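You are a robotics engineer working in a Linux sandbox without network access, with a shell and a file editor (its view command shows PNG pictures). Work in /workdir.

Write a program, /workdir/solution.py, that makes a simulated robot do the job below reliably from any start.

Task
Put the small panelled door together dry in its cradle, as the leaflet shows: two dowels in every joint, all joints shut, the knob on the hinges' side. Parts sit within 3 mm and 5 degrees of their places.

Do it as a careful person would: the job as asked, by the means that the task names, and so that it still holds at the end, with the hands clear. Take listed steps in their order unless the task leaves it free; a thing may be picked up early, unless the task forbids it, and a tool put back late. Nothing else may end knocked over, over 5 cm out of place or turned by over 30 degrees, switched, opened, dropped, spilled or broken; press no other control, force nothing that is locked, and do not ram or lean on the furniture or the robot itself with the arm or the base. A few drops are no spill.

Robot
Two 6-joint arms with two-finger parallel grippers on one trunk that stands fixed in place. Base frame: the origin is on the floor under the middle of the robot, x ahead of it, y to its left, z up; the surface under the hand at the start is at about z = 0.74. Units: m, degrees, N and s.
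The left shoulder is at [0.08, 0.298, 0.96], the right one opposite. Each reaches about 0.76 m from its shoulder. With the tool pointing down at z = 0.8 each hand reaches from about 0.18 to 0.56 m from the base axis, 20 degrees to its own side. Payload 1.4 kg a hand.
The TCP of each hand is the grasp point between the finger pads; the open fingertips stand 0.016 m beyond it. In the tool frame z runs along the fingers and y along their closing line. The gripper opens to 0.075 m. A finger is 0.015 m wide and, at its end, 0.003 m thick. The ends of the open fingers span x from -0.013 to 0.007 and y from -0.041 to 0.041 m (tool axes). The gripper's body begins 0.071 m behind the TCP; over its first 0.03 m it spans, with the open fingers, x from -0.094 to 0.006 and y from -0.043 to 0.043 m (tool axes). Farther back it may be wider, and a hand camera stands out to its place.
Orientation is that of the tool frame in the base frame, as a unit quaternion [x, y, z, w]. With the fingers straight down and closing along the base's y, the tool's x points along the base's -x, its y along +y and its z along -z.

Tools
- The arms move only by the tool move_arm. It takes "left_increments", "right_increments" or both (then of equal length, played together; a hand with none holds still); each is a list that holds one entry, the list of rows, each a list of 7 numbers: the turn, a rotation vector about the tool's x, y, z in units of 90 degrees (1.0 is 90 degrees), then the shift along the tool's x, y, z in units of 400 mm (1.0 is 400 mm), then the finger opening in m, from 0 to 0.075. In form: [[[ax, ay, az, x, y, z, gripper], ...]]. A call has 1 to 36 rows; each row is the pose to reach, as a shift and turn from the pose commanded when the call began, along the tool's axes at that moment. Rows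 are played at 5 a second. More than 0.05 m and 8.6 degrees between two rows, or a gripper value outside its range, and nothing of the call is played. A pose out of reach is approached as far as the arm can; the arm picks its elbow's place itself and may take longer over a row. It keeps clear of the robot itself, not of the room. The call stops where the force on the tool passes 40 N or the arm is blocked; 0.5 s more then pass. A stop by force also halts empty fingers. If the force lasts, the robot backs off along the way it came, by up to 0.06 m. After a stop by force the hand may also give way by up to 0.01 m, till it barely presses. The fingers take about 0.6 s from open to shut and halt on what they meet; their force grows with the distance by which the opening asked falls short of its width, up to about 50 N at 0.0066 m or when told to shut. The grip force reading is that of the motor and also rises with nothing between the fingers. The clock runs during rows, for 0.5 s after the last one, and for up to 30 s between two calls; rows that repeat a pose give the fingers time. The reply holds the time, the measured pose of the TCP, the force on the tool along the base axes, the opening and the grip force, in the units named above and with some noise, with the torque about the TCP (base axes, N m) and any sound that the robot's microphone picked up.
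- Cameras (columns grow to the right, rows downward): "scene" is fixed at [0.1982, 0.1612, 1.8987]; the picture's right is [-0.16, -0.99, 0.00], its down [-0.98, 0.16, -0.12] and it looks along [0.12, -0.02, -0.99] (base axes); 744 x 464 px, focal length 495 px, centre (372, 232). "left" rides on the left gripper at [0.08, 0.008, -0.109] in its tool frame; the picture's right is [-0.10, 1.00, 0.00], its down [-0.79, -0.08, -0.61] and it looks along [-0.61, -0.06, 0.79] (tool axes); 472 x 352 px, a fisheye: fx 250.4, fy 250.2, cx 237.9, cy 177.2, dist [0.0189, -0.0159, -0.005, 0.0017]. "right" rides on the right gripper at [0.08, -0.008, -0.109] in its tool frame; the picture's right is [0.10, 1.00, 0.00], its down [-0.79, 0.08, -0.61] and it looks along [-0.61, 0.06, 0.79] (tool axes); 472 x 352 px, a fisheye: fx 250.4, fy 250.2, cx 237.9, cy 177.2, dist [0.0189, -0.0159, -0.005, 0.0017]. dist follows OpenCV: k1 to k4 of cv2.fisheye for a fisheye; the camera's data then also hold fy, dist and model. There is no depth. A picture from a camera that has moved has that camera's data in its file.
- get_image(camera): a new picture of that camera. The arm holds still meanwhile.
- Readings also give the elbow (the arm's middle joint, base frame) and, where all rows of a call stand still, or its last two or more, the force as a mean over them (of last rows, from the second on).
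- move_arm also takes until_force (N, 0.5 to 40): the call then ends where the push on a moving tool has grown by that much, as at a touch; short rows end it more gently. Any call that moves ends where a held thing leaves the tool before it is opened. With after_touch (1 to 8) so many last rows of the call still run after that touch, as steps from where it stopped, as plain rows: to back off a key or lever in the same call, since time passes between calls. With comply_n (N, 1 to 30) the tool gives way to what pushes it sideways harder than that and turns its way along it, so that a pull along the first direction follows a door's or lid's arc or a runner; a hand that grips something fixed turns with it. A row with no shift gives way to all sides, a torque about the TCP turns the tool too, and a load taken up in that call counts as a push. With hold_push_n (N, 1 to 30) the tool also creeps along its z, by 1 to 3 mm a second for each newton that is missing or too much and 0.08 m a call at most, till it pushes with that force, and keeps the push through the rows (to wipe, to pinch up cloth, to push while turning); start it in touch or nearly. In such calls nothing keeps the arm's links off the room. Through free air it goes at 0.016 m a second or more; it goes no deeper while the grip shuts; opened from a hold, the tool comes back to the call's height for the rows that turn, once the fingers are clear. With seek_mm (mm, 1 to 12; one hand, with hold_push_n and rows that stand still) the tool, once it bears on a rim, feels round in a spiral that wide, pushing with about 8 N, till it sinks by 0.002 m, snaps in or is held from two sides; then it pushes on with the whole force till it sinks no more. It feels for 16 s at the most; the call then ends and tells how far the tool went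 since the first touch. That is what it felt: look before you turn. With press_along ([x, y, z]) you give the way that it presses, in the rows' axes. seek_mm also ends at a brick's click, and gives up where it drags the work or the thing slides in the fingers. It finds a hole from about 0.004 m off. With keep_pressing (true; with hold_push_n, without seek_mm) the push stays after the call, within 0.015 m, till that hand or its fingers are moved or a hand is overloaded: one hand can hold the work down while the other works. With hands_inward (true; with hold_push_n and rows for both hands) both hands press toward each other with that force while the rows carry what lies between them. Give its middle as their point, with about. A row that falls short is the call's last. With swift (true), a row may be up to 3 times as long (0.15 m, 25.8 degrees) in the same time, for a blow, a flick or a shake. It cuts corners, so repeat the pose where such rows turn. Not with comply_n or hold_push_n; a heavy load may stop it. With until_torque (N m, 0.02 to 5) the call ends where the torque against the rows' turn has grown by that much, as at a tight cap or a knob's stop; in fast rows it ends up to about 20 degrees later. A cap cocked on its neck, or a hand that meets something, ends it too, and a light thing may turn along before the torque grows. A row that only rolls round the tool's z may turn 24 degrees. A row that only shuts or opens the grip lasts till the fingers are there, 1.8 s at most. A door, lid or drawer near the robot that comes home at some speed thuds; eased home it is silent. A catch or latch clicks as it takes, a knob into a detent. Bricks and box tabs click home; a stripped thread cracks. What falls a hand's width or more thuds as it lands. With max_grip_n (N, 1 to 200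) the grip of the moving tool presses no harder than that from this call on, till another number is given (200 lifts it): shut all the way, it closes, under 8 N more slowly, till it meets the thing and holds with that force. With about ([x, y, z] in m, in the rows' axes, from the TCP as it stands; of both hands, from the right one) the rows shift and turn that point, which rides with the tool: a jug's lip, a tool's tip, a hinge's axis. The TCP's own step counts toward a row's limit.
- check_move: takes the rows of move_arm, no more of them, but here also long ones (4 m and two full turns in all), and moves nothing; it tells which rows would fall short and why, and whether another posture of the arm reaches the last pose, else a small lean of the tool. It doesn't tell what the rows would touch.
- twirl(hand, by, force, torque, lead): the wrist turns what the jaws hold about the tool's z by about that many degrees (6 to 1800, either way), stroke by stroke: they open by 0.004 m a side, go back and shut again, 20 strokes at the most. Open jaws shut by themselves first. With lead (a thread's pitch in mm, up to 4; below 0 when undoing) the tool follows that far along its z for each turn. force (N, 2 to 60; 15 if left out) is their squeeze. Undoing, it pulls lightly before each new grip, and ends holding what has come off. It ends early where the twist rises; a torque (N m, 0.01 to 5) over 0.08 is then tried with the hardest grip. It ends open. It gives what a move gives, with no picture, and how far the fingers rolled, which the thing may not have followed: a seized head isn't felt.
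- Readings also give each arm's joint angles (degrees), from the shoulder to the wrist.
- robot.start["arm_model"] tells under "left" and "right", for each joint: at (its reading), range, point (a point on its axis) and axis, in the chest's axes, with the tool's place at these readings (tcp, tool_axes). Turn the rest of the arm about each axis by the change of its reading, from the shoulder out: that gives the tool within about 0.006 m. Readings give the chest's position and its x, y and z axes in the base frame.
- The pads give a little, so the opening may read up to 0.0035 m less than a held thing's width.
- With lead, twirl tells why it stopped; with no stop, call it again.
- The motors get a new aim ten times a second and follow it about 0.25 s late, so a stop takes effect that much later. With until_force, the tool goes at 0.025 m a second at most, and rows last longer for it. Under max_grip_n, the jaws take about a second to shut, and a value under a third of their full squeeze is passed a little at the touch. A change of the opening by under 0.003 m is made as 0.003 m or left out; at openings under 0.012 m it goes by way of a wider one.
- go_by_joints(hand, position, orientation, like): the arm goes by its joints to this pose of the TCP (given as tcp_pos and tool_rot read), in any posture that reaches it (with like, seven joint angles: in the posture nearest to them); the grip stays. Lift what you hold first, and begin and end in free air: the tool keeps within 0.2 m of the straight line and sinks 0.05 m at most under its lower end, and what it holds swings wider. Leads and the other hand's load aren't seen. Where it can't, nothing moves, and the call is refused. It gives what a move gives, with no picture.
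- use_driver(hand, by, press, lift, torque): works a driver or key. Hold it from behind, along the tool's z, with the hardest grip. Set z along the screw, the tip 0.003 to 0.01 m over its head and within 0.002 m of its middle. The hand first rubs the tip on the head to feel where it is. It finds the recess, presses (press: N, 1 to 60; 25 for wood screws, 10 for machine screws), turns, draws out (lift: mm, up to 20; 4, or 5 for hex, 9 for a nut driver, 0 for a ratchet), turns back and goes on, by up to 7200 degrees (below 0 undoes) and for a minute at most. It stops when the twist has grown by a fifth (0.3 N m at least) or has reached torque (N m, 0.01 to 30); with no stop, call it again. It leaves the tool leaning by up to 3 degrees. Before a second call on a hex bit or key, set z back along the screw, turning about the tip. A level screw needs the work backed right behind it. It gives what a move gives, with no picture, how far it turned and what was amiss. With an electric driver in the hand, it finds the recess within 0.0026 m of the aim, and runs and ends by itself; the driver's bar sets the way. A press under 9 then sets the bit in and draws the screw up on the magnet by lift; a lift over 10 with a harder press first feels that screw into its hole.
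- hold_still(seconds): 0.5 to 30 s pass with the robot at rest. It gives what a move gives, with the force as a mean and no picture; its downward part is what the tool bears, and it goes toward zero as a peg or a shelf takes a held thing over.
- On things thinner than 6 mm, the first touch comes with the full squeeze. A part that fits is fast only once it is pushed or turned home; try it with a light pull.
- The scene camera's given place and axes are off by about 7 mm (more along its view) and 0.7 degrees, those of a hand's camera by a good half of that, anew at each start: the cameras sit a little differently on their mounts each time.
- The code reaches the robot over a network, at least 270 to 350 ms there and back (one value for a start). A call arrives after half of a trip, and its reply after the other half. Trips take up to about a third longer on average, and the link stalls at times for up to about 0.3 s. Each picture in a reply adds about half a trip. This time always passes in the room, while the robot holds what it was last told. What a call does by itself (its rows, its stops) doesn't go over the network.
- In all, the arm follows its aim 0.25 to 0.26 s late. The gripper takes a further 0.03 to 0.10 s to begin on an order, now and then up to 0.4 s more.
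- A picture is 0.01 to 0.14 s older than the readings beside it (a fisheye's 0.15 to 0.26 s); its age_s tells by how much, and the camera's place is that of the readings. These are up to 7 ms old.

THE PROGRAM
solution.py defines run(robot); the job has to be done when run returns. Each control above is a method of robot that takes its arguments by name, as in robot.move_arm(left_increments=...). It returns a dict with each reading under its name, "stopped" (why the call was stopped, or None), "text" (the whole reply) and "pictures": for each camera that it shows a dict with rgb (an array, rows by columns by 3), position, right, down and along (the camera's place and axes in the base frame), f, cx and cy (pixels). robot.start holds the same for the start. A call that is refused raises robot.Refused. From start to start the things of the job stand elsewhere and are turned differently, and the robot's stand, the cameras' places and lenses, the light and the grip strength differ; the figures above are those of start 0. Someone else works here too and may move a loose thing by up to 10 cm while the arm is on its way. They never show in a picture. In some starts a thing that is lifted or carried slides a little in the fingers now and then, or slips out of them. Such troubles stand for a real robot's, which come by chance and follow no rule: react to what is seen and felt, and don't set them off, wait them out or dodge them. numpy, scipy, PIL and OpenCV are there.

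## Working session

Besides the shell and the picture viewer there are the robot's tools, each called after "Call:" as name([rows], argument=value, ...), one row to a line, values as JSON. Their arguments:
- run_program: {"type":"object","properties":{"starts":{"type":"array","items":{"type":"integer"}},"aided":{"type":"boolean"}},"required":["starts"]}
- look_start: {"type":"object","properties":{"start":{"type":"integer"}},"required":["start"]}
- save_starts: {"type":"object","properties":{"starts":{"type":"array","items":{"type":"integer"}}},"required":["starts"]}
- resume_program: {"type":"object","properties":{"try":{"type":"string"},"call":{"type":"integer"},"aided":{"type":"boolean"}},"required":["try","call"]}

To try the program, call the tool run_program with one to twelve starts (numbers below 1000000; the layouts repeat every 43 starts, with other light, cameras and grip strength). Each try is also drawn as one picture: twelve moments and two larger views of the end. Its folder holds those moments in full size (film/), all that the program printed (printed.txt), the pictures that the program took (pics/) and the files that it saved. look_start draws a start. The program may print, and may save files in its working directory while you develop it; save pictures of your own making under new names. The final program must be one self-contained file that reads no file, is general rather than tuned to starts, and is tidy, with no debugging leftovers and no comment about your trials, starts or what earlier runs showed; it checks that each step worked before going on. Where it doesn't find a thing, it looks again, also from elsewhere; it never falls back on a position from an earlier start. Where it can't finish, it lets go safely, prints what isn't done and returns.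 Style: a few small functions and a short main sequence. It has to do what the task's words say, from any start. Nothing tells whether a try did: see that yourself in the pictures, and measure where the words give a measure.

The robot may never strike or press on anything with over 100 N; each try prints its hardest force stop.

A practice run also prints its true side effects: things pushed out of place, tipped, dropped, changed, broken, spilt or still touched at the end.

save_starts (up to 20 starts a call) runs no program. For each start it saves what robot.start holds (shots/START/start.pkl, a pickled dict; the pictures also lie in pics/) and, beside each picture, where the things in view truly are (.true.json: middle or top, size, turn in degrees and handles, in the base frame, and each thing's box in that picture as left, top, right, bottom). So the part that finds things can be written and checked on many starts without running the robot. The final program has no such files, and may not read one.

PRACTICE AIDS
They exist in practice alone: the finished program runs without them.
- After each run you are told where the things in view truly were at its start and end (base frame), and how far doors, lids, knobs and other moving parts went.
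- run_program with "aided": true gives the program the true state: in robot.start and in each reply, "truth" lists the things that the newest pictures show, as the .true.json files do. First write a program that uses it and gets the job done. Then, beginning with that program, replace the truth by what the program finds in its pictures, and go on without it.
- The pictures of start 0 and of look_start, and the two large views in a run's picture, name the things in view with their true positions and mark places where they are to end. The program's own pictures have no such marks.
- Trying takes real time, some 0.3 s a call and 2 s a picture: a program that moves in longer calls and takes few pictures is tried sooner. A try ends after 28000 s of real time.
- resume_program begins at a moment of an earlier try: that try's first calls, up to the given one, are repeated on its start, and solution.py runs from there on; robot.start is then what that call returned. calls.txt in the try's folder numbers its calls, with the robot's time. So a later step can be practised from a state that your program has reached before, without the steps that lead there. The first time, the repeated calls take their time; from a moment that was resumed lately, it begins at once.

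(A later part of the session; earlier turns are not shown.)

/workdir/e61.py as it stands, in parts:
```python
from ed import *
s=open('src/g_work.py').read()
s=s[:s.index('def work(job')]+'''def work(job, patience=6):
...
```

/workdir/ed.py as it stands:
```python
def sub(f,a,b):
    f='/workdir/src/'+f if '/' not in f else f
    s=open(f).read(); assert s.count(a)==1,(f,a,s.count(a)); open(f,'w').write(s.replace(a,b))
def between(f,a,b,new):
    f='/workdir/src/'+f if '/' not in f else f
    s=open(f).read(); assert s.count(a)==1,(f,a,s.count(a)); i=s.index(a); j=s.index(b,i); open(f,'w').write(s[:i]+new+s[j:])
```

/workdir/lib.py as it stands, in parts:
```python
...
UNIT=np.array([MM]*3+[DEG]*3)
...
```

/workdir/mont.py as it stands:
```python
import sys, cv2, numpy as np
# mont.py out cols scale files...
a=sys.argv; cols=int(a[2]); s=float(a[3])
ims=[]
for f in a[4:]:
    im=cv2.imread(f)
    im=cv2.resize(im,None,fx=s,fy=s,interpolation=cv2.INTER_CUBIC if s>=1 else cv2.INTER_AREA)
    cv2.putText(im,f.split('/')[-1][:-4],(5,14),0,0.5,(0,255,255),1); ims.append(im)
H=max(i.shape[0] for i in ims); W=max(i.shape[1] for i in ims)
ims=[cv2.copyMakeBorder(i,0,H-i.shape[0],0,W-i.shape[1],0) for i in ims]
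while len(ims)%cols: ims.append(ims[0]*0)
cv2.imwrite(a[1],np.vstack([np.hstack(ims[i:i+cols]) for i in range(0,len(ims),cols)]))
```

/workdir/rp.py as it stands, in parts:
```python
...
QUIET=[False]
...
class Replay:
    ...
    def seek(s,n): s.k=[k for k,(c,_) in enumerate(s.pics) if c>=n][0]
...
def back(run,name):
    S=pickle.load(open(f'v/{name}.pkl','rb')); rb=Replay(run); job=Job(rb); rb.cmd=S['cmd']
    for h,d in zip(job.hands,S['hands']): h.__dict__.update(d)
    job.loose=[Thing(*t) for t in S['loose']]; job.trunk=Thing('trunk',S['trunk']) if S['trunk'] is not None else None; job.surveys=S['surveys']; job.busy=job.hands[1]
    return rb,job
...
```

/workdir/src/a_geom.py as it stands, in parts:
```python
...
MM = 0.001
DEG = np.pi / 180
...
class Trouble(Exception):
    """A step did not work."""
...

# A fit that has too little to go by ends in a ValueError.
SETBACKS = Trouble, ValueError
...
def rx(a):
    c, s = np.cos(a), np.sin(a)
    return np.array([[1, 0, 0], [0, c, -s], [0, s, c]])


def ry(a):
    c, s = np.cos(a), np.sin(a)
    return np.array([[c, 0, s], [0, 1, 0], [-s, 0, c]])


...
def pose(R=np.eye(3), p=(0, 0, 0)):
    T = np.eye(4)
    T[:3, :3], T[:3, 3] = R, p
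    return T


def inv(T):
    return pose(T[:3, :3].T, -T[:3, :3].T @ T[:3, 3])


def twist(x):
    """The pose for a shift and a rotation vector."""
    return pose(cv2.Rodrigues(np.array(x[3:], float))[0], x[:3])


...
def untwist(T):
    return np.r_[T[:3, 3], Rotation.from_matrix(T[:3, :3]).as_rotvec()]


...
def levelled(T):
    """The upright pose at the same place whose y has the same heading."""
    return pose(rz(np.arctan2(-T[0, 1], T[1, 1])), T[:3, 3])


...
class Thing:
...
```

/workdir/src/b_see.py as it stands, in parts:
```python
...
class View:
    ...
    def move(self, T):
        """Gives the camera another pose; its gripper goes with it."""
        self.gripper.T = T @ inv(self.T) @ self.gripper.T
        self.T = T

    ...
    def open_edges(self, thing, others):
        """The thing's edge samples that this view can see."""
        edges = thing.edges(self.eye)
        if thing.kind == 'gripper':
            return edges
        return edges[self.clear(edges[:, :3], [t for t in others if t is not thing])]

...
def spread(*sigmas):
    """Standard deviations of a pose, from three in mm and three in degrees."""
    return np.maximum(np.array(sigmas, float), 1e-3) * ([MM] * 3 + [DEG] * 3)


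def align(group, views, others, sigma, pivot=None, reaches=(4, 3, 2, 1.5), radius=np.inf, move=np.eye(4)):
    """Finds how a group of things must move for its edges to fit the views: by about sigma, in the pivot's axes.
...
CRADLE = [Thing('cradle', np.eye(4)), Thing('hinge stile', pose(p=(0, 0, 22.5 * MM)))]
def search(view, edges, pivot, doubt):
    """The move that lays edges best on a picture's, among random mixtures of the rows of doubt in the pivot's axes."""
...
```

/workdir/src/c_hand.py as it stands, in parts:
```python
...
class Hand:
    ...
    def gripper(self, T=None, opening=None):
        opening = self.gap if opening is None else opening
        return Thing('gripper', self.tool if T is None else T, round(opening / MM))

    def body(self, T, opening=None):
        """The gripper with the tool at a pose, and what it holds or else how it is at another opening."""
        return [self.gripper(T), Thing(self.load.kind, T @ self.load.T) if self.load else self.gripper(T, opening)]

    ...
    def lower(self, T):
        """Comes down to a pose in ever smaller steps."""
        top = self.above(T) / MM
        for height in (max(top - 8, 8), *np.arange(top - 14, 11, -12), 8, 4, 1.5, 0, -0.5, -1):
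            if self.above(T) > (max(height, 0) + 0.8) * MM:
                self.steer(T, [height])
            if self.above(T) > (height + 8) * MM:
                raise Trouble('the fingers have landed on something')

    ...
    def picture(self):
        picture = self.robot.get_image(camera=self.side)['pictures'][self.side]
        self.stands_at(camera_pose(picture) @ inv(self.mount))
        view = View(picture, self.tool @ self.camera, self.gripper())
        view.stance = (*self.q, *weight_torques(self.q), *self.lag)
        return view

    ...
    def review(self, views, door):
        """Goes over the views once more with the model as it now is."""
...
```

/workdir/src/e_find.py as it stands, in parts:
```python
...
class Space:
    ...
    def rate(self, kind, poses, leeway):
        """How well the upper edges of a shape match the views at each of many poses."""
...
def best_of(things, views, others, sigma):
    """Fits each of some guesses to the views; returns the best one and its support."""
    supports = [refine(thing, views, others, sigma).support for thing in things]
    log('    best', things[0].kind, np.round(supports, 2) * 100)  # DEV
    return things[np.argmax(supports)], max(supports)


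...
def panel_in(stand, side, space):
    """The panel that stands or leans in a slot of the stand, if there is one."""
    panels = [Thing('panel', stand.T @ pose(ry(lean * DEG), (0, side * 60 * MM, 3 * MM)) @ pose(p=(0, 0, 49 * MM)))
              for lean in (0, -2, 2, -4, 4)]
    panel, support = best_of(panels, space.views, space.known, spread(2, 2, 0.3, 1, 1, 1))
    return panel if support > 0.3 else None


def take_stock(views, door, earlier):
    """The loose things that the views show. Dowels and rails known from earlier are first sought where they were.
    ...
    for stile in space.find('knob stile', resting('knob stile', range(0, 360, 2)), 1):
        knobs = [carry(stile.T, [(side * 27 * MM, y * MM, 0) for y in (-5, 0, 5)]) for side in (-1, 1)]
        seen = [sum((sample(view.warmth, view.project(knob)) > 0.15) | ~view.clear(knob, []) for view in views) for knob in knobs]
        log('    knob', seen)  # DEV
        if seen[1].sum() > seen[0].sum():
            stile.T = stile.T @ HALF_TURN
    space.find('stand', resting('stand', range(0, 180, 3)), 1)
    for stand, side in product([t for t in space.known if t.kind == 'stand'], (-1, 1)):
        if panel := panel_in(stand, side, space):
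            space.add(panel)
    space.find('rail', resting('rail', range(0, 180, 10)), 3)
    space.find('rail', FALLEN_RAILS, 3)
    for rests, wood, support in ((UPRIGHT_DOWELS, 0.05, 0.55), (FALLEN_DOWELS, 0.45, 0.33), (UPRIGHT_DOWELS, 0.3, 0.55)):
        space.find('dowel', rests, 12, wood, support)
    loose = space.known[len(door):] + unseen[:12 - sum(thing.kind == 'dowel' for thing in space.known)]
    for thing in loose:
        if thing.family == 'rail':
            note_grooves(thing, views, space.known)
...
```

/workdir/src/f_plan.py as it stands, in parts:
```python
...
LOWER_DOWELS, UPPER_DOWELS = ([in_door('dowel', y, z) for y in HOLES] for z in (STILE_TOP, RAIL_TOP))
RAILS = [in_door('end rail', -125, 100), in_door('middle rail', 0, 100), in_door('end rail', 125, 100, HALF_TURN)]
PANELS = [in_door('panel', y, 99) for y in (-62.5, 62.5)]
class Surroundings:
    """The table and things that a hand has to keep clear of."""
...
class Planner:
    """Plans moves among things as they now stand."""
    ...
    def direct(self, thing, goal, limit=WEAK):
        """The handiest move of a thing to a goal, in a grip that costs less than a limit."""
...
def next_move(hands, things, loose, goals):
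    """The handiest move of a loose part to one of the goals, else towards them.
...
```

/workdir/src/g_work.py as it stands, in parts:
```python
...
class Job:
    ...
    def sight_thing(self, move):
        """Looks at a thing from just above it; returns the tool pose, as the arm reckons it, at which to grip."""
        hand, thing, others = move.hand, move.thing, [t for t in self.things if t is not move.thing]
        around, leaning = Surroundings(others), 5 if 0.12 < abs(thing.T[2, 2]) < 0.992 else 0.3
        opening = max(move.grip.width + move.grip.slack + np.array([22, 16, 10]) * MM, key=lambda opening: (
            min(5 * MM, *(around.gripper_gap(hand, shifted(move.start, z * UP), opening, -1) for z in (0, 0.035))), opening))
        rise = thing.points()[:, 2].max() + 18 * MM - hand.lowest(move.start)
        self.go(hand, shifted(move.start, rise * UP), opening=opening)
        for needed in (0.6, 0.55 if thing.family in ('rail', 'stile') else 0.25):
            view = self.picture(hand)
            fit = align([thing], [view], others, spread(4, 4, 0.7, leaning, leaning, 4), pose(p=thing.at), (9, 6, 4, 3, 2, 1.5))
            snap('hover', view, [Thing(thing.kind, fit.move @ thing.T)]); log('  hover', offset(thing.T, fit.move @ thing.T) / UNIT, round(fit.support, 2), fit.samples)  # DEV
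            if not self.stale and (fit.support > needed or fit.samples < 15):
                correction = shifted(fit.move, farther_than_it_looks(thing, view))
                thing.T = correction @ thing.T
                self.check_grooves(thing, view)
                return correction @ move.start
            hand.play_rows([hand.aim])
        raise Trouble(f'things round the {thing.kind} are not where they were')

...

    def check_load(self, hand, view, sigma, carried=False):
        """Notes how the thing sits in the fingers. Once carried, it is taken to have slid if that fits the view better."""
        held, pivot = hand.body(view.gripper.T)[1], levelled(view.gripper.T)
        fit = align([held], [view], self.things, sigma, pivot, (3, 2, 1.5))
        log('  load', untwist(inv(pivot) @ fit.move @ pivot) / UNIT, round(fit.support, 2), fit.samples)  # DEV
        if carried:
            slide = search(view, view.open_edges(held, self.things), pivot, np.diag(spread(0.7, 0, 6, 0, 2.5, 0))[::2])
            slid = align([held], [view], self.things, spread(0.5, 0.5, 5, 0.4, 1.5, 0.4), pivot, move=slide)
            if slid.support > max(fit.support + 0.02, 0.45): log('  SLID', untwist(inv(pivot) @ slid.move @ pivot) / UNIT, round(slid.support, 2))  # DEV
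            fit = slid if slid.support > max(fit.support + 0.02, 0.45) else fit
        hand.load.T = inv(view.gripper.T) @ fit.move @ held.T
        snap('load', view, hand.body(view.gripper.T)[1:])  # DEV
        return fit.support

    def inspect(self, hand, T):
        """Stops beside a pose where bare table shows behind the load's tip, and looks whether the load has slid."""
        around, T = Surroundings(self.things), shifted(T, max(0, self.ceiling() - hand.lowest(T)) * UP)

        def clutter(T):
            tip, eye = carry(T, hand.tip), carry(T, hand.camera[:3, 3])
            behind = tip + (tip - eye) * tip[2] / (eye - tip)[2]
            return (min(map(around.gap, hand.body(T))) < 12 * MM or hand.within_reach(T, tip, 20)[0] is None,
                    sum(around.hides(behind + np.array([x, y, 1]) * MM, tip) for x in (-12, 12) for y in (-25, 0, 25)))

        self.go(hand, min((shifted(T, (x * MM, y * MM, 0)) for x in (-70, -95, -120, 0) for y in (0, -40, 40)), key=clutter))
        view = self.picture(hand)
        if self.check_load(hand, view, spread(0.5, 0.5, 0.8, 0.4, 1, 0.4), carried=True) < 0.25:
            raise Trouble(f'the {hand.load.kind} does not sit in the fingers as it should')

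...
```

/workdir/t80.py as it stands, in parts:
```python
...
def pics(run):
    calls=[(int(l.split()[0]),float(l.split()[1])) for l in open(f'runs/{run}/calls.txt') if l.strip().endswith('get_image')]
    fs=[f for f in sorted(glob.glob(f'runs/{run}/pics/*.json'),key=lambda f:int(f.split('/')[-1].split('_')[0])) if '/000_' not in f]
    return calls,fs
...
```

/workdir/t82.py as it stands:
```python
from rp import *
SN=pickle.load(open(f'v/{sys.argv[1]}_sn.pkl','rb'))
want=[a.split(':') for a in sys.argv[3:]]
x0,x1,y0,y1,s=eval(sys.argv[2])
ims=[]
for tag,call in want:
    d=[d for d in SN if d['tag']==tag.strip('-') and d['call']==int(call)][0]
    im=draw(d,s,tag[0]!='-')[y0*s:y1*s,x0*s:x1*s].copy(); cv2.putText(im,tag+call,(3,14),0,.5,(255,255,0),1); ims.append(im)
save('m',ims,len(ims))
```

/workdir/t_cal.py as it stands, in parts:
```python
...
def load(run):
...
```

View /workdir/v/m.png

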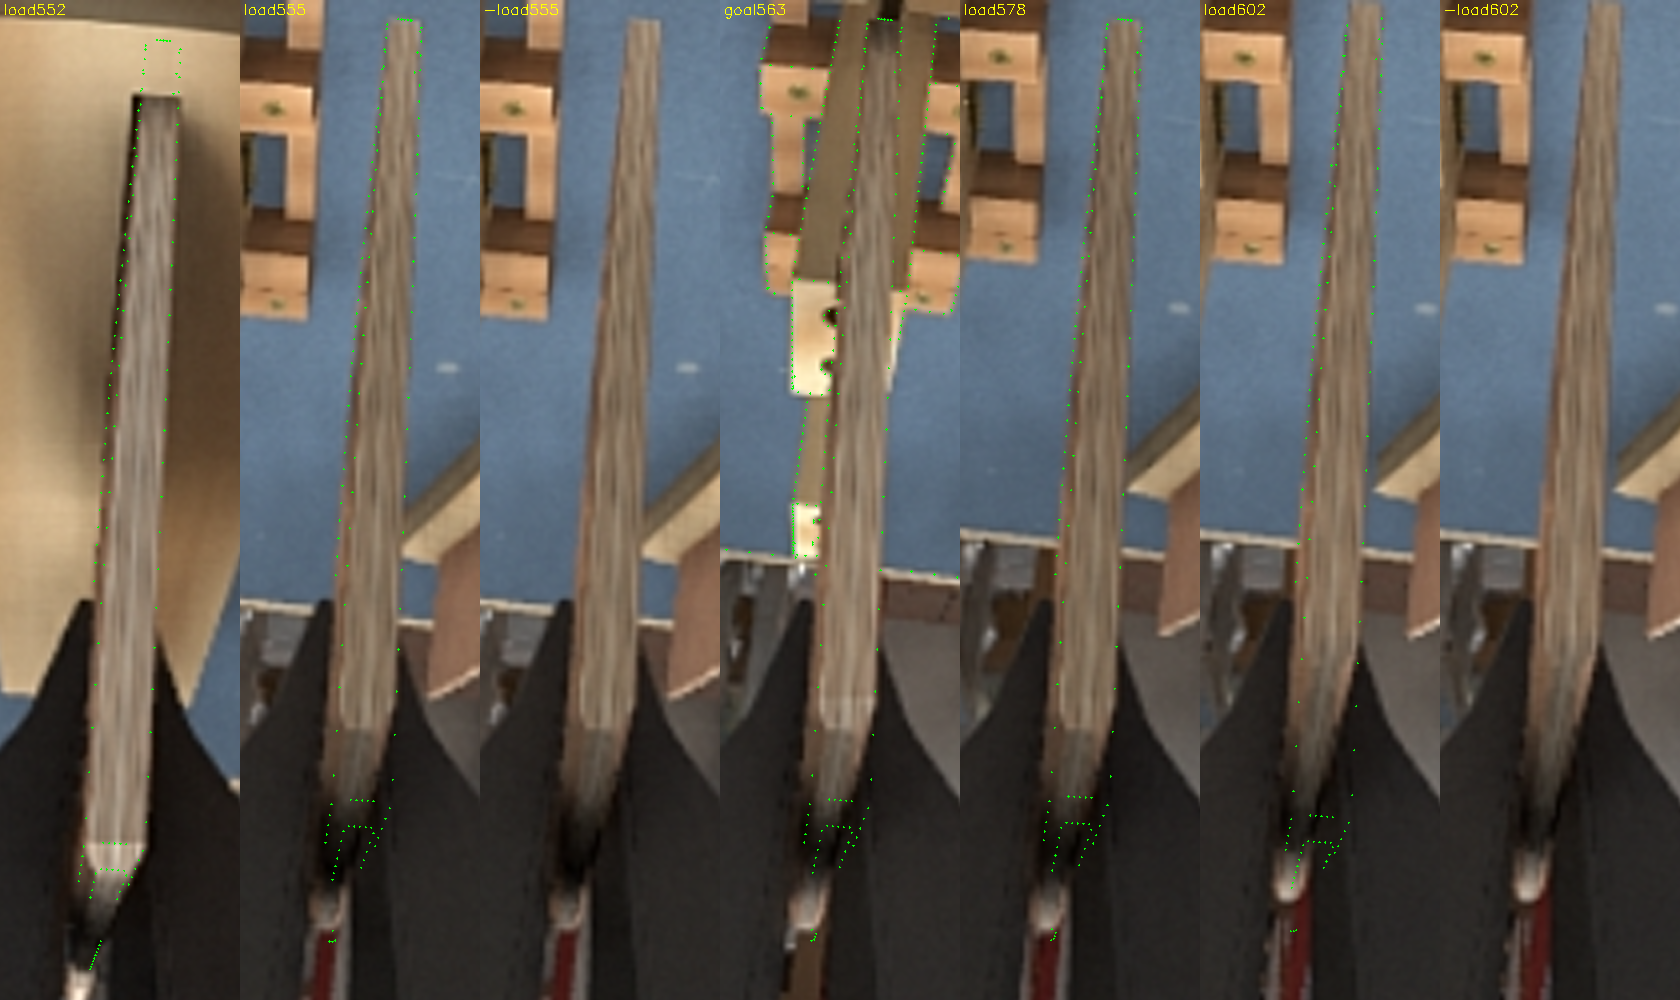

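```bash
cd /workdir && OMP_NUM_THREADS=1 python t82.py 047_start28340 "195,285,45,250,4" load:676 load:680 -load:680 goal:688 -goal:688; cp v/m.png v/m1.png; R=runs/047_start5114/pics; ls $R | grep png | awk -F_ '$1>765 && $1<815' | tr '\n' ' '; ls runs/047_start28340/pics | grep png | awk -F_ '$1>899 && $1<945' | tr '\n' ' '
```

```text
768_left.png 771_left.png 774_left.png 777_left.png 781_left.png 786_left.png 789_left.png 792_left.png 795_left.png 798_left.png 801_left.png 804_left.png 807_left.png 811_right.png 901_left.png 904_left.png 907_left.png 910_left.png 913_left.png 916_left.png 920_left.png 923_left.png 926_left.png 929_left.png 932_left.png 935_left.png 938_left.png 942_right.png 
```

View /workdir/v/m1.png

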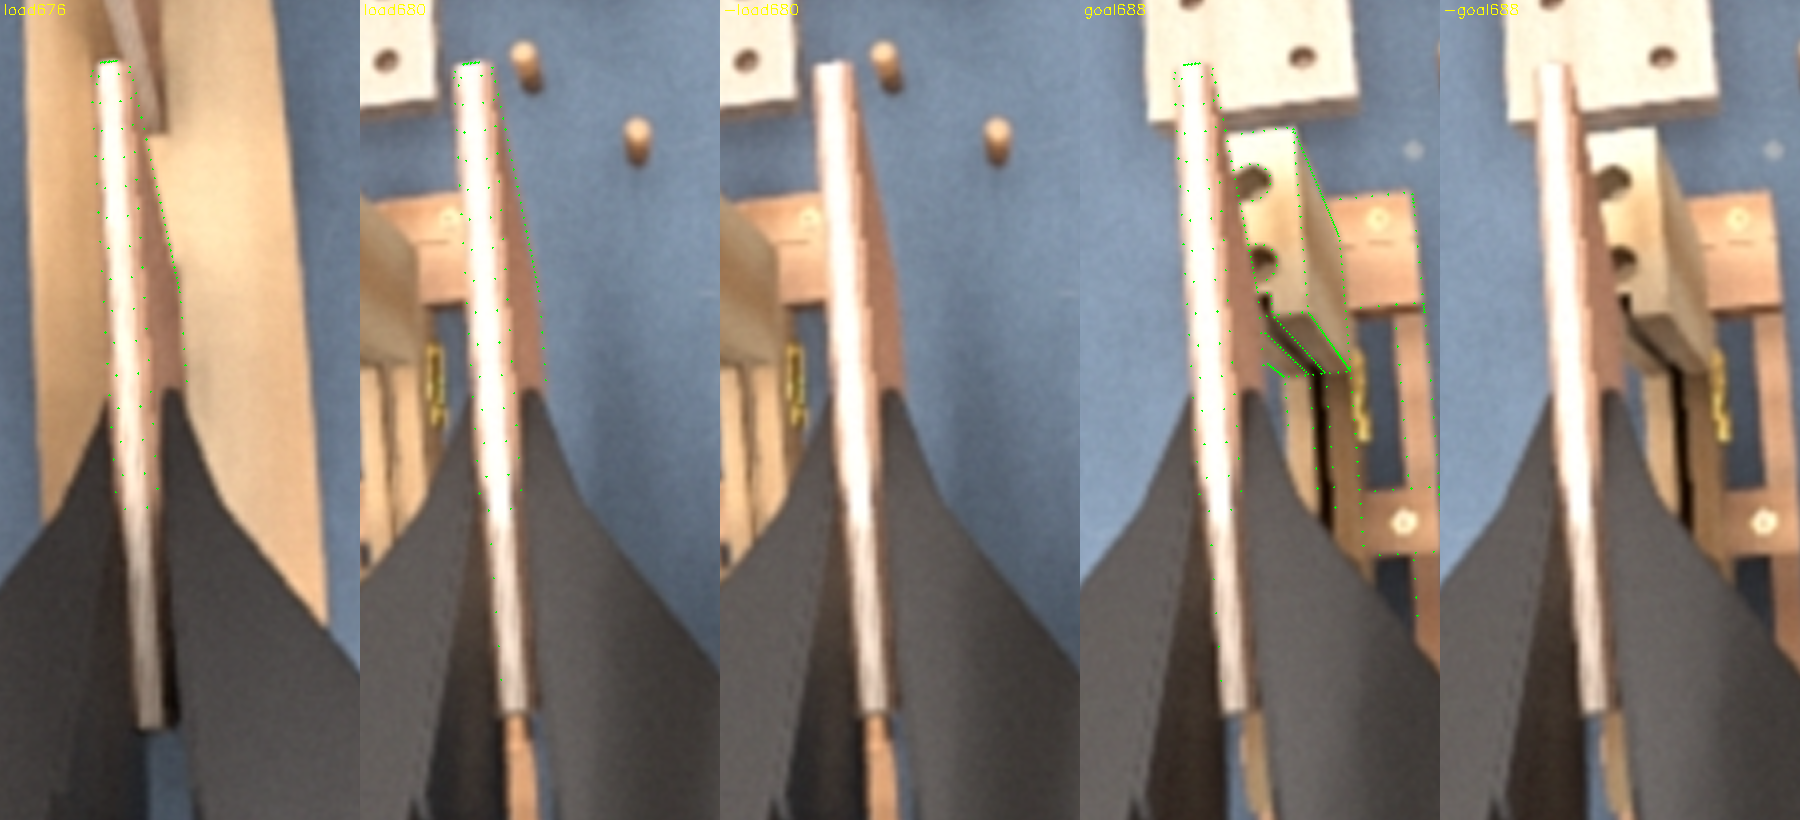

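```bash
cd /workdir && cat > t83.py <<'E'
from rp import *
def scan(run,call,first,mode):
    SN=pickle.load(open(f'v/{run}_sn.pkl','rb'))
    d0=[d for d in SN if d['tag']=='load' and d['call']==first][0]; d=[d for d in SN if d['tag']=='load' and d['call']==call][0]
    L=inv(d0['v'].gripper.T)@d0['T'][0].T; v=d['v']; G=v.gripper.T; pivot=levelled(G)
    if mode: v.gripper.opening=mode
    out=[]
    for z in np.arange(3,-24,-1.5):
        best=(0,)
        for p in (-4,-2,0,2,4):
            held=Thing('panel',pivot@twist(np.r_[0,0,z*MM,0,p*DEG,0])@inv(pivot)@G@L)
            fit=align([held],[v],[],spread(.5,.5,.7,.4,1,.4),pivot,(3,2,1.5))
            best=max(best,(round(fit.support,2),fit.samples,tuple((untwist(inv(pivot)@fit.move@held.T@inv(G@L)@pivot)/UNIT).round(1))))
        out.append((z,best))
    print(run,call,mode)
    for z,b in out: print('  ',z,b[0],b[1],np.array(b[2]))
scan('047_start5114',555,552,0); scan('047_start28340',680,676,9)
E
OMP_NUM_THREADS=1 python t83.py
```

```text
047_start5114 555 0
   3.0 0.61 149 [-0.6 -0.2  2.4  0.1  4.5  0.1]
   1.5 0.63 151 [-0.3 -0.2  1.6  0.1  4.3  0.1]
   0.0 0.57 153 [-0.3 -0.  -0.6 -0.1  2.9  0. ]
   -1.5 0.67 126 [ 0.2  0.3 -1.  -0.3  3.3 -0. ]
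   -3.0 0.66 145 [-0.2  0.1 -4.2 -0.2  0.7 -0. ]
   -4.5 0.65 128 [ 0.3  0.1 -4.4 -0.3  3.5 -0.1]
   -6.0 0.66 148 [ 0.1 -0.1 -5.9 -0.1 -0.  -0. ]
   -7.5 0.66 149 [-0.2 -0.2 -8.2 -0.1 -1.7  0. ]
   -9.0 0.71 152 [-0.5 -0.4 -9.6  0.  -2.7  0.1]
   -10.5 0.71 153 [ 0.  -0.4 -9.9 -0.  -2.5  0.1]
   -12.0 0.68 136 [  0.2  -0.4 -11.7  -0.1  -0.6   0. ]
   -13.5 0.66 135 [  0.3  -0.4 -13.3  -0.2   1.2   0. ]
   -15.0 0.63 137 [  0.2  -0.4 -14.2  -0.2   2.3   0. ]
   -16.5 0.65 134 [  0.3  -0.4 -15.7  -0.3   3.9   0. ]
   -18.0 0.58 139 [  0.3  -0.5 -18.3  -0.2  -0.4   0.1]
   -19.5 0.59 142 [  0.2  -0.6 -19.3  -0.2  -1.9   0.1]
   -21.0 0.56 141 [  0.4  -0.6 -20.7  -0.2  -0.4   0.1]
   -22.5 0.55 145 [  0.4  -0.8 -22.1  -0.1  -2.5   0.1]
047_start28340 680 9
   3.0 0.7 146 [ 0.5  0.6  1.5 -0.2 -1.1  0.2]
   1.5 0.73 146 [ 0.5  0.5  0.8 -0.2 -0.2  0.1]
   0.0 0.73 145 [ 0.5  0.4  0.2 -0.3  0.6  0.1]
   -1.5 0.74 144 [-0.6  0.2 -1.3 -0.1 -1.   0.3]
   -3.0 0.77 144 [-1.3  0.1 -2.2  0.  -2.2  0.4]
   -4.5 0.77 143 [-1.4 -0.1 -3.7 -0.2 -0.3  0.1]
   -6.0 0.76 141 [-1.4 -0.3 -5.  -0.3  1.4 -0.1]
   -7.5 0.74 139 [-1.3 -0.5 -6.2 -0.4  4.1 -0.3]
   -9.0 0.66 137 [-0.7 -0.8 -8.8 -0.2  2.5 -0.2]
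   -10.5 0.66 135 [ -0.4  -1.  -10.1  -0.1   2.7  -0.2]
   -12.0 0.65 133 [ -0.2  -1.  -11.7  -0.2   4.2  -0.1]
   -13.5 0.54 130 [ -0.1  -1.  -13.1  -0.2   4.5   0. ]
   -15.0 0.43 128 [ -0.1  -1.  -14.7  -0.3   2.4  -0.2]
   -16.5 0.37 127 [  0.3   0.1 -16.5  -0.7   4.1   0.7]
   -18.0 0.4 125 [  0.1  -0.  -18.2  -0.7   4.    0.6]
   -19.5 0.4 123 [  0.2  -0.1 -19.8  -0.7   2.    0.6]
   -21.0 0.42 122 [  0.2  -0.3 -21.2  -0.7   3.9   0.6]
   -22.5 0.42 120 [  0.1  -0.4 -22.6  -0.8   4.1   0.6]
```

```bash
cd /workdir; python - <<'E'
import glob,re
for f in sorted(glob.glob('runs/04[456]_*/log.txt')):
    out=[];cur=None
    for l in open(f):
        if 'MOVE' in l:
            cur=None
            if ' panel ' in l:
                cur=dict(p=re.findall(r'pitch (-?\d+)',l)[-1],n=0,s=[],last=[]); out.append(cur)
        elif cur is not None:
            if l.startswith('  feed'):
                d=float(l.split()[1])
                if d==0: cur['n']+=1; cur['last'].append(0)
                if cur['last']: cur['last'][-1]=d
            if 'SLID' in l: 
                v=[float(x) for x in re.search(r'\[(.*?)\]',l).group(1).split()]; cur['s'].append((v[2],v[4]))
    if any(c['n']>1 or c['s'] for c in out): print(f[5:18],[(c['p'],c['last'],c['s']) for c in out])
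E
grep -c "MOVE.* panel" runs/04[456]_*/log.txt | awk -F: '{s+=$2} END {print s}'; cat exp/p1.py
```

```text
044_start103/ [('16', [121.0], []), ('8', [121.0], [(0.2, -0.1)])]
044_start108/ [('24', [5.5, 14.0, 14.0, 19.0, 121.0], []), ('24', [14.0, 121.0], [])]
044_start111/ [('16', [121.0], []), ('24', [121.0], [(-6.4, -0.3)])]
044_start113/ [('24', [121.0], []), ('24', [121.0], [(-6.5, -1.8)])]
044_start89/l [('-40', [2.0, 95.0], []), ('40', [], []), ('40', [6.5, 5.5, 14.0, 95.0], [(-4.1, 0.9)])]
044_start96/l [('8', [121.0], []), ('8', [14.0, 121.0], [])]
045_start118/ [('32', [121.0], []), ('-40', [5.5, 8.0, 95.0], [])]
045_start132/ [('-40', [95.0], []), ('40', [121.0], [(-3.9, 2.1)])]
045_start138/ [('-40', [26.0, 95.0], [(-12.4, -0.2)]), ('24', [121.0], [])]
046_start145/ [('24', [4.5, 121.0], [(-0.0, 0.3)]), ('24', [121.0], [])]
046_start147/ [('-32', [4.5, 8.0], []), ('40', [95.0], [(-1.0, 2.0)]), ('32', [4.5, 121.0], []), ('24', [], [])]
046_start167/ [('-40', [4.5, 95.0], []), ('24', [5.5, 121.0], [])]
046_start168/ [('8', [12.0, 6.5, 10.0, 8.0, 10.0, 10.0], []), ('16', [121.0], []), ('24', [121.0], [])]
046_start181/ [('-40', [95.0], [(-0.7, -0.4)]), ('24', [12.0, 121.0], [(-5.3, -1.7)])]
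72

def door_truth(hand, tag):
    tr = hand.robot.get_image(camera='scene')['truth']
    log('  TRUTH', tag, [(t['name'][:7], (np.array(t['centre']) * 1000).round().astype(int).tolist(), t['tilt']) for t in tr if any(k in t['name'] for k in ('panel', 'twin', 'hinge'))])

@guarded
def run(robot):
    global PULL
    job = restore(robot, '042_start81', 582); job.stale = False
    move = next_move(job.hands, job.things, job.loose, job.missing()[0]); hand = move.hand
    log(describe(move, PANELS), move.grip.T[:3, 3] / MM, move.grip.short)
    job.pick(move)
    for PULL, soft in ((3, 0), (0, 0), (4.5, 0), (3, 0), (0, 3)):
        log('VARIANT', PULL, soft)
        entry, corner = job.panel_pose(move, 0)
        home = job.line_up(move, corner, entry)
        ok = job.feed_panel(move, home, (0, 2, 3.5, 4.5, 5.5, 6.5, 8, 10))
        if soft: hand.call('move_arm', left_increments=[[[0, 0, 0, 0, 0, 0, 0.0]] * 3], max_grip_n=soft); log(hand.reply['left_grasp_force'], hand.gap)
        ok = ok and job.feed_panel(move, home, (12, 14, 19, 26))
        door_truth(hand, ok)
        ok = ok and job.feed_panel(move, home, (35, 45, 57, 70))
        door_truth(hand, ok)
        if soft: hand.call('move_arm', left_increments=[[[0, 0, 0, 0, 0, 0, 0.0]] * 3], max_grip_n=200); log(hand.reply['left_grasp_force'], hand.gap)
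        depths = np.arange(WAY_IN['panel'] - hand.above(home), -25 * MM, -8 * MM) / MM
        stages = [job.panel_pose(move, depth)[0] @ home for depth in depths]
        hand.glide([shifted(T, (-min(3, hand.within_reach(T, carry(T, hand.tip))[1], np.interp(d, (7, 13), (0, 3))) * DEG * (155 - d) * MM, 0, 0)) for d, T in zip(depths, stages)], 4 * MM)
    job.put_back(move)
    door_truth(hand, 'back')
```

```bash
cd /workdir && R=runs/047_start5114/pics; Q=runs/047_start28340/pics; python mont.py v/a.png 3 1.0 $R/792_left.png $R/795_left.png $R/801_left.png $Q/920_left.png $Q/923_left.png $Q/932_left.png
```

```text
(no output)
```

View /workdir/v/a.png

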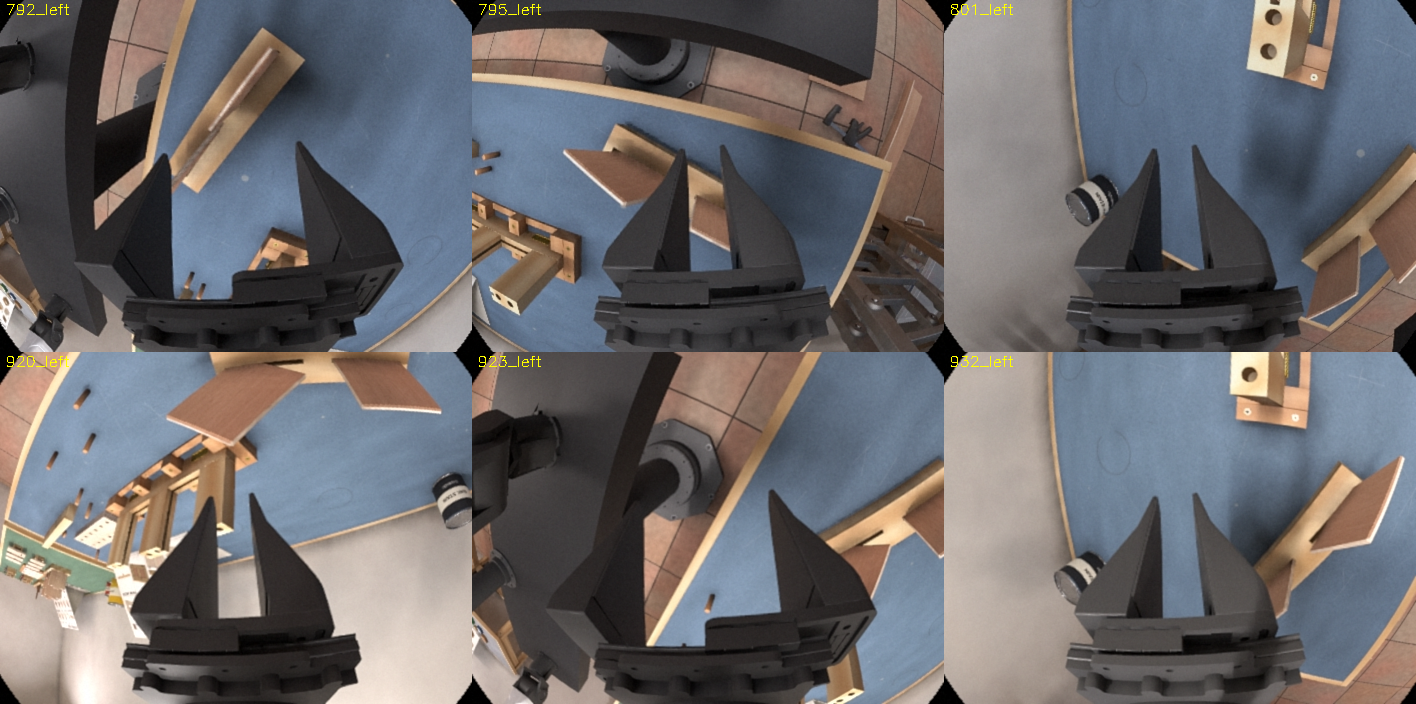

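```bash
cd /workdir && python - <<'E'
from ed import *
between('src/e_find.py','def panel_in(stand, side, space):','def take_stock(','''def panel_in(stand, side, space):
    """The panel that stands in a slot of the stand, upright or caught askew on the slot's end, if there is one."""
    def leaning(lean, y=0, z=0, roll=0):
        return stand.T @ pose(ry(lean * DEG), (0, side * 60 * MM, 3 * MM)) @ pose(rx(roll * DEG), (0, y * MM, (49 + z) * MM))

    upright = [Thing('panel', leaning(lean)) for lean in (0, -2, 2, -4, 4)]
    panel, support = best_of(upright, space.views, space.known, spread(2, 2, 0.3, 1, 1, 1))
    if support < 0.5:
        stances = np.random.default_rng(0).uniform((-6, -40, 0, -32), (6, 40, 22, 32), (6000, 4))
        poses = np.array([leaning(*stance) for stance in stances])
        match = np.concatenate([space.rate('panel', part, 3) for part in np.array_split(poses, 6)])
        askew, better = best_of([Thing('panel', T) for T in poses[np.argsort(-match)[:8]]], space.views, space.known,
                                spread(4, 4, 4, 4, 4, 2))
        if better > max(support + 0.1, 0.35):
            return askew
    return panel if support > 0.3 else None


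''')
E
sed -n '/^def panel_in/,/^def take_stock/p' src/e_find.py | tail -6; cat > t84.py <<'E'
from rp import *
run=sys.argv[1]; rb,job=back(run,run); door=list(CRADLE)+LOWER_DOWELS+RAILS
QUIET[0]=True
rb.seek(int(sys.argv[2])); views=[]
for h in job.hands:
    own=[]
    while h.side in rb.pics[rb.k][1] and len(own)<13 and (not own or rb.pics[rb.k][0]-rb.pics[rb.k-1][0]<5):
        h.gap=0.02; own.append(h.picture())
        if rb.k==len(rb.pics): break
    h.review(own,door); views+=own
QUIET[0]=False; t0=time.time()
import lib
lib.log=lambda *a: print(*a) if 'best' in a[0] else None
loose=take_stock(views,door,[])
for t in loose:
    if t.kind in('panel','stand'): print(t.kind,t.at/MM,'y axis',t.T[:3,1],'x axis',t.T[:3,0])
print(len(views),time.time()-t0)
job.loose=loose; job.door=door
m=next_move(job.hands,job.things,job.loose,PANELS); print(m.hand.side,m.thing.at/MM,m.cost,untwist(m.grip.T)/UNIT)
P=Planner(job.hands,job.things)
for t in loose:
    if t.kind=='panel': print([round(P.direct(t,g).cost,1) for g in PANELS])
E
(OMP_NUM_THREADS=1 python t84.py 047_start5114 710 > a.txt 2>&1 &); OMP_NUM_THREADS=1 python t84.py 047_start28340 841; sleep 5; cat a.txt; grep -h "best panel" runs/046_*/log.txt | tr -d '[]' | awk '{m=0; for(i=3;i<=NF;i++) if($i+0>m) m=$i+0; printf "%d ",m}'
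```

```text
        if better > max(support + 0.1, 0.35):
            return askew
    return panel if support > 0.3 else None


def take_stock(views, door, earlier):
    best panel [64. 62. 48. 43. 48.]
    best panel [10.  9.  9.  8.  9.]
    best panel [41. 62. 37. 35. 31. 37. 31. 25.]
stand [-64.22 318.03  14.  ] y axis [-0.43 -0.9   0.  ] x axis [-0.9   0.43 -0.  ]
panel [-39.2  371.68  66.4 ] y axis [-0.43 -0.9  -0.  ] x axis [-0.9   0.43 -0.01]
panel [-100.23  235.24   78.92] y axis [-0.36 -0.7  -0.62] x axis [-0.9   0.43  0.04]
25 29.1388418674469
left [-100.23  235.24   78.92] 19.317903679642605 [   0.      0.     45.    104.09 -104.09   37.89]
[inf, inf]
[np.float64(19.3), np.float64(17.3)]
    best panel [59. 41. 39. 23. 26.]
    best panel [16. 16. 12. 15. 12.]
    best panel [58. 61. 52. 56. 37. 59. 58. 35.]
stand [-161.84  314.74   14.  ] y axis [-0.29 -0.96 -0.  ] x axis [-0.96  0.29 -0.  ]
panel [-145.32  371.11   66.04] y axis [-0.29 -0.96  0.  ] x axis [-0.96  0.29  0.  ]
panel [-179.4   256.01   76.14] y axis [-0.27 -0.91 -0.31] x axis [-0.96  0.29 -0.  ]
26 27.952563047409058
right [-179.4   256.01   76.14] 4.959742177307368 [   0.      0.     18.   -114.04  114.04   24.24]
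[np.float64(22.7), np.float64(9.3)]
[np.float64(5.0), np.float64(8.0)]
58 62 11 12 60 66 68 51 63 56 11 13 14 10 62 64 65 66 55 67 67 68 66 66 14 14 57 54 69 69 55 59 16 14 11 11 65 67 55 55 64 60 68 51 
```

```bash
cd /workdir && python - <<'E'
from ed import *
sub('src/e_find.py','uniform((-6, -40, 0, -32), (6, 40, 22, 32), (6000, 4))','uniform((-6, -40, 0, -42), (6, 40, 22, 42), (9000, 4))')
sub('src/e_find.py','np.array_split(poses, 6)])\n        askew','np.array_split(poses, 9)])\n        askew')
sub('src/e_find.py','''        if panel := panel_in(stand, side, space):
''','''        if sum(t.kind == 'panel' for t in space.known) < 2 and (panel := panel_in(stand, side, space)):
''')
sub('src/a_geom.py','''# A fit that has too little''','''class Landed(Trouble):
    """A hand or its load met something on the way down."""


# A fit that has too little''')
sub('src/c_hand.py',"raise Trouble('the fingers have landed on something')","raise Landed(f'the {self.side} hand has landed on something')")
sub('src/g_work.py','''        around, leaning = Surroundings(others), 5 if 0.12 < abs(thing.T[2, 2]) < 0.992 else 0.3
''','''        around, leaning = Surroundings(others), 5 if thing.kind == 'dowel' and 0.12 < abs(thing.T[2, 2]) < 0.992 else 0.3
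''')
between('src/g_work.py','    def check_load(self','        hand.load.T = inv(view.gripper.T) @ fit.move','''    def check_load(self, hand, view, sigma, drift=None):
        """Notes how the thing sits in the fingers; where it may have drifted, it is taken to have if that fits better."""
        held, pivot = hand.body(view.gripper.T)[1], levelled(view.gripper.T)
        fit = align([held], [view], self.things, sigma, pivot, (3, 2, 1.5))
        log('  load', untwist(inv(pivot) @ fit.move @ pivot) / UNIT, round(fit.support, 2), fit.samples)  # DEV
        if drift is not None:
            slide = search(view, view.open_edges(held, self.things), pivot, np.diag(drift)[::2])
            slid = align([held], [view], self.things, np.maximum(sigma, 0.75 * drift), pivot, move=slide)
            log('  SLID' if slid.support > max(fit.support + 0.02, 0.45) else '  (slid)', untwist(inv(pivot) @ slid.move @ pivot) / UNIT, round(slid.support, 2))  # DEV
            fit = slid if slid.support > max(fit.support + 0.02, 0.45) else fit
''')
sub('src/g_work.py','''    def inspect(self, hand, T):
''','''    def inspect(self, hand, T, drift=spread(0.7, 0, 6, 0, 2.5, 0)):
''')
sub('src/g_work.py','''        if self.check_load(hand, view, spread(0.5, 0.5, 0.8, 0.4, 1, 0.4), carried=True) < 0.25:''',
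'''        if self.check_load(hand, view, np.clip(drift, spread(0.5, 0.5, 0.5, 0.4, 0.3, 0.4), spread(0.5, 0.5, 0.8, 0.4, 1, 0.4)), drift) < 0.25:''')
E
sed -n '/def check_load/,/def seated/p' src/g_work.py
```

```text
    def check_load(self, hand, view, sigma, drift=None):
        """Notes how the thing sits in the fingers; where it may have drifted, it is taken to have if that fits better."""
        held, pivot = hand.body(view.gripper.T)[1], levelled(view.gripper.T)
        fit = align([held], [view], self.things, sigma, pivot, (3, 2, 1.5))
        log('  load', untwist(inv(pivot) @ fit.move @ pivot) / UNIT, round(fit.support, 2), fit.samples)  # DEV
        if drift is not None:
            slide = search(view, view.open_edges(held, self.things), pivot, np.diag(drift)[::2])
            slid = align([held], [view], self.things, np.maximum(sigma, 0.75 * drift), pivot, move=slide)
            log('  SLID' if slid.support > max(fit.support + 0.02, 0.45) else '  (slid)', untwist(inv(pivot) @ slid.move @ pivot) / UNIT, round(slid.support, 2))  # DEV
            fit = slid if slid.support > max(fit.support + 0.02, 0.45) else fit
        hand.load.T = inv(view.gripper.T) @ fit.move @ held.T
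        snap('load', view, hand.body(view.gripper.T)[1:])  # DEV
        return fit.support

    def inspect(self, hand, T, drift=spread(0.7, 0, 6, 0, 2.5, 0)):
        """Stops beside a pose where bare table shows behind the load's tip, and looks whether the load has slid."""
        around, T = Surroundings(self.things), shifted(T, max(0, self.ceiling() - hand.lowest(T)) * UP)

        def clutter(T):
            tip, eye = carry(T, hand.tip), carry(T, hand.camera[:3, 3])
            behind = tip + (tip - eye) * tip[2] / (eye - tip)[2]
            return (min(map(around.gap, hand.body(T))) < 12 * MM or hand.within_reach(T, tip, 20)[0] is None,
                    sum(around.hides(behind + np.array([x, y, 1]) * MM, tip) for x in (-12, 12) for y in (-25, 0, 25)))

        self.go(hand, min((shifted(T, (x * MM, y * MM, 0)) for x in (-70, -95, -120, 0) for y in (0, -40, 40)), key=clutter))
        view = self.picture(hand)
        if self.check_load(hand, view, np.clip(drift, spread(0.5, 0.5, 0.5, 0.4, 0.3, 0.4), spread(0.5, 0.5, 0.8, 0.4, 1, 0.4)), drift) < 0.25:
            raise Trouble(f'the {hand.load.kind} does not sit in the fingers as it should')

    # ------------------------------------------------------------ putting things in

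    def seated(self, move):
```

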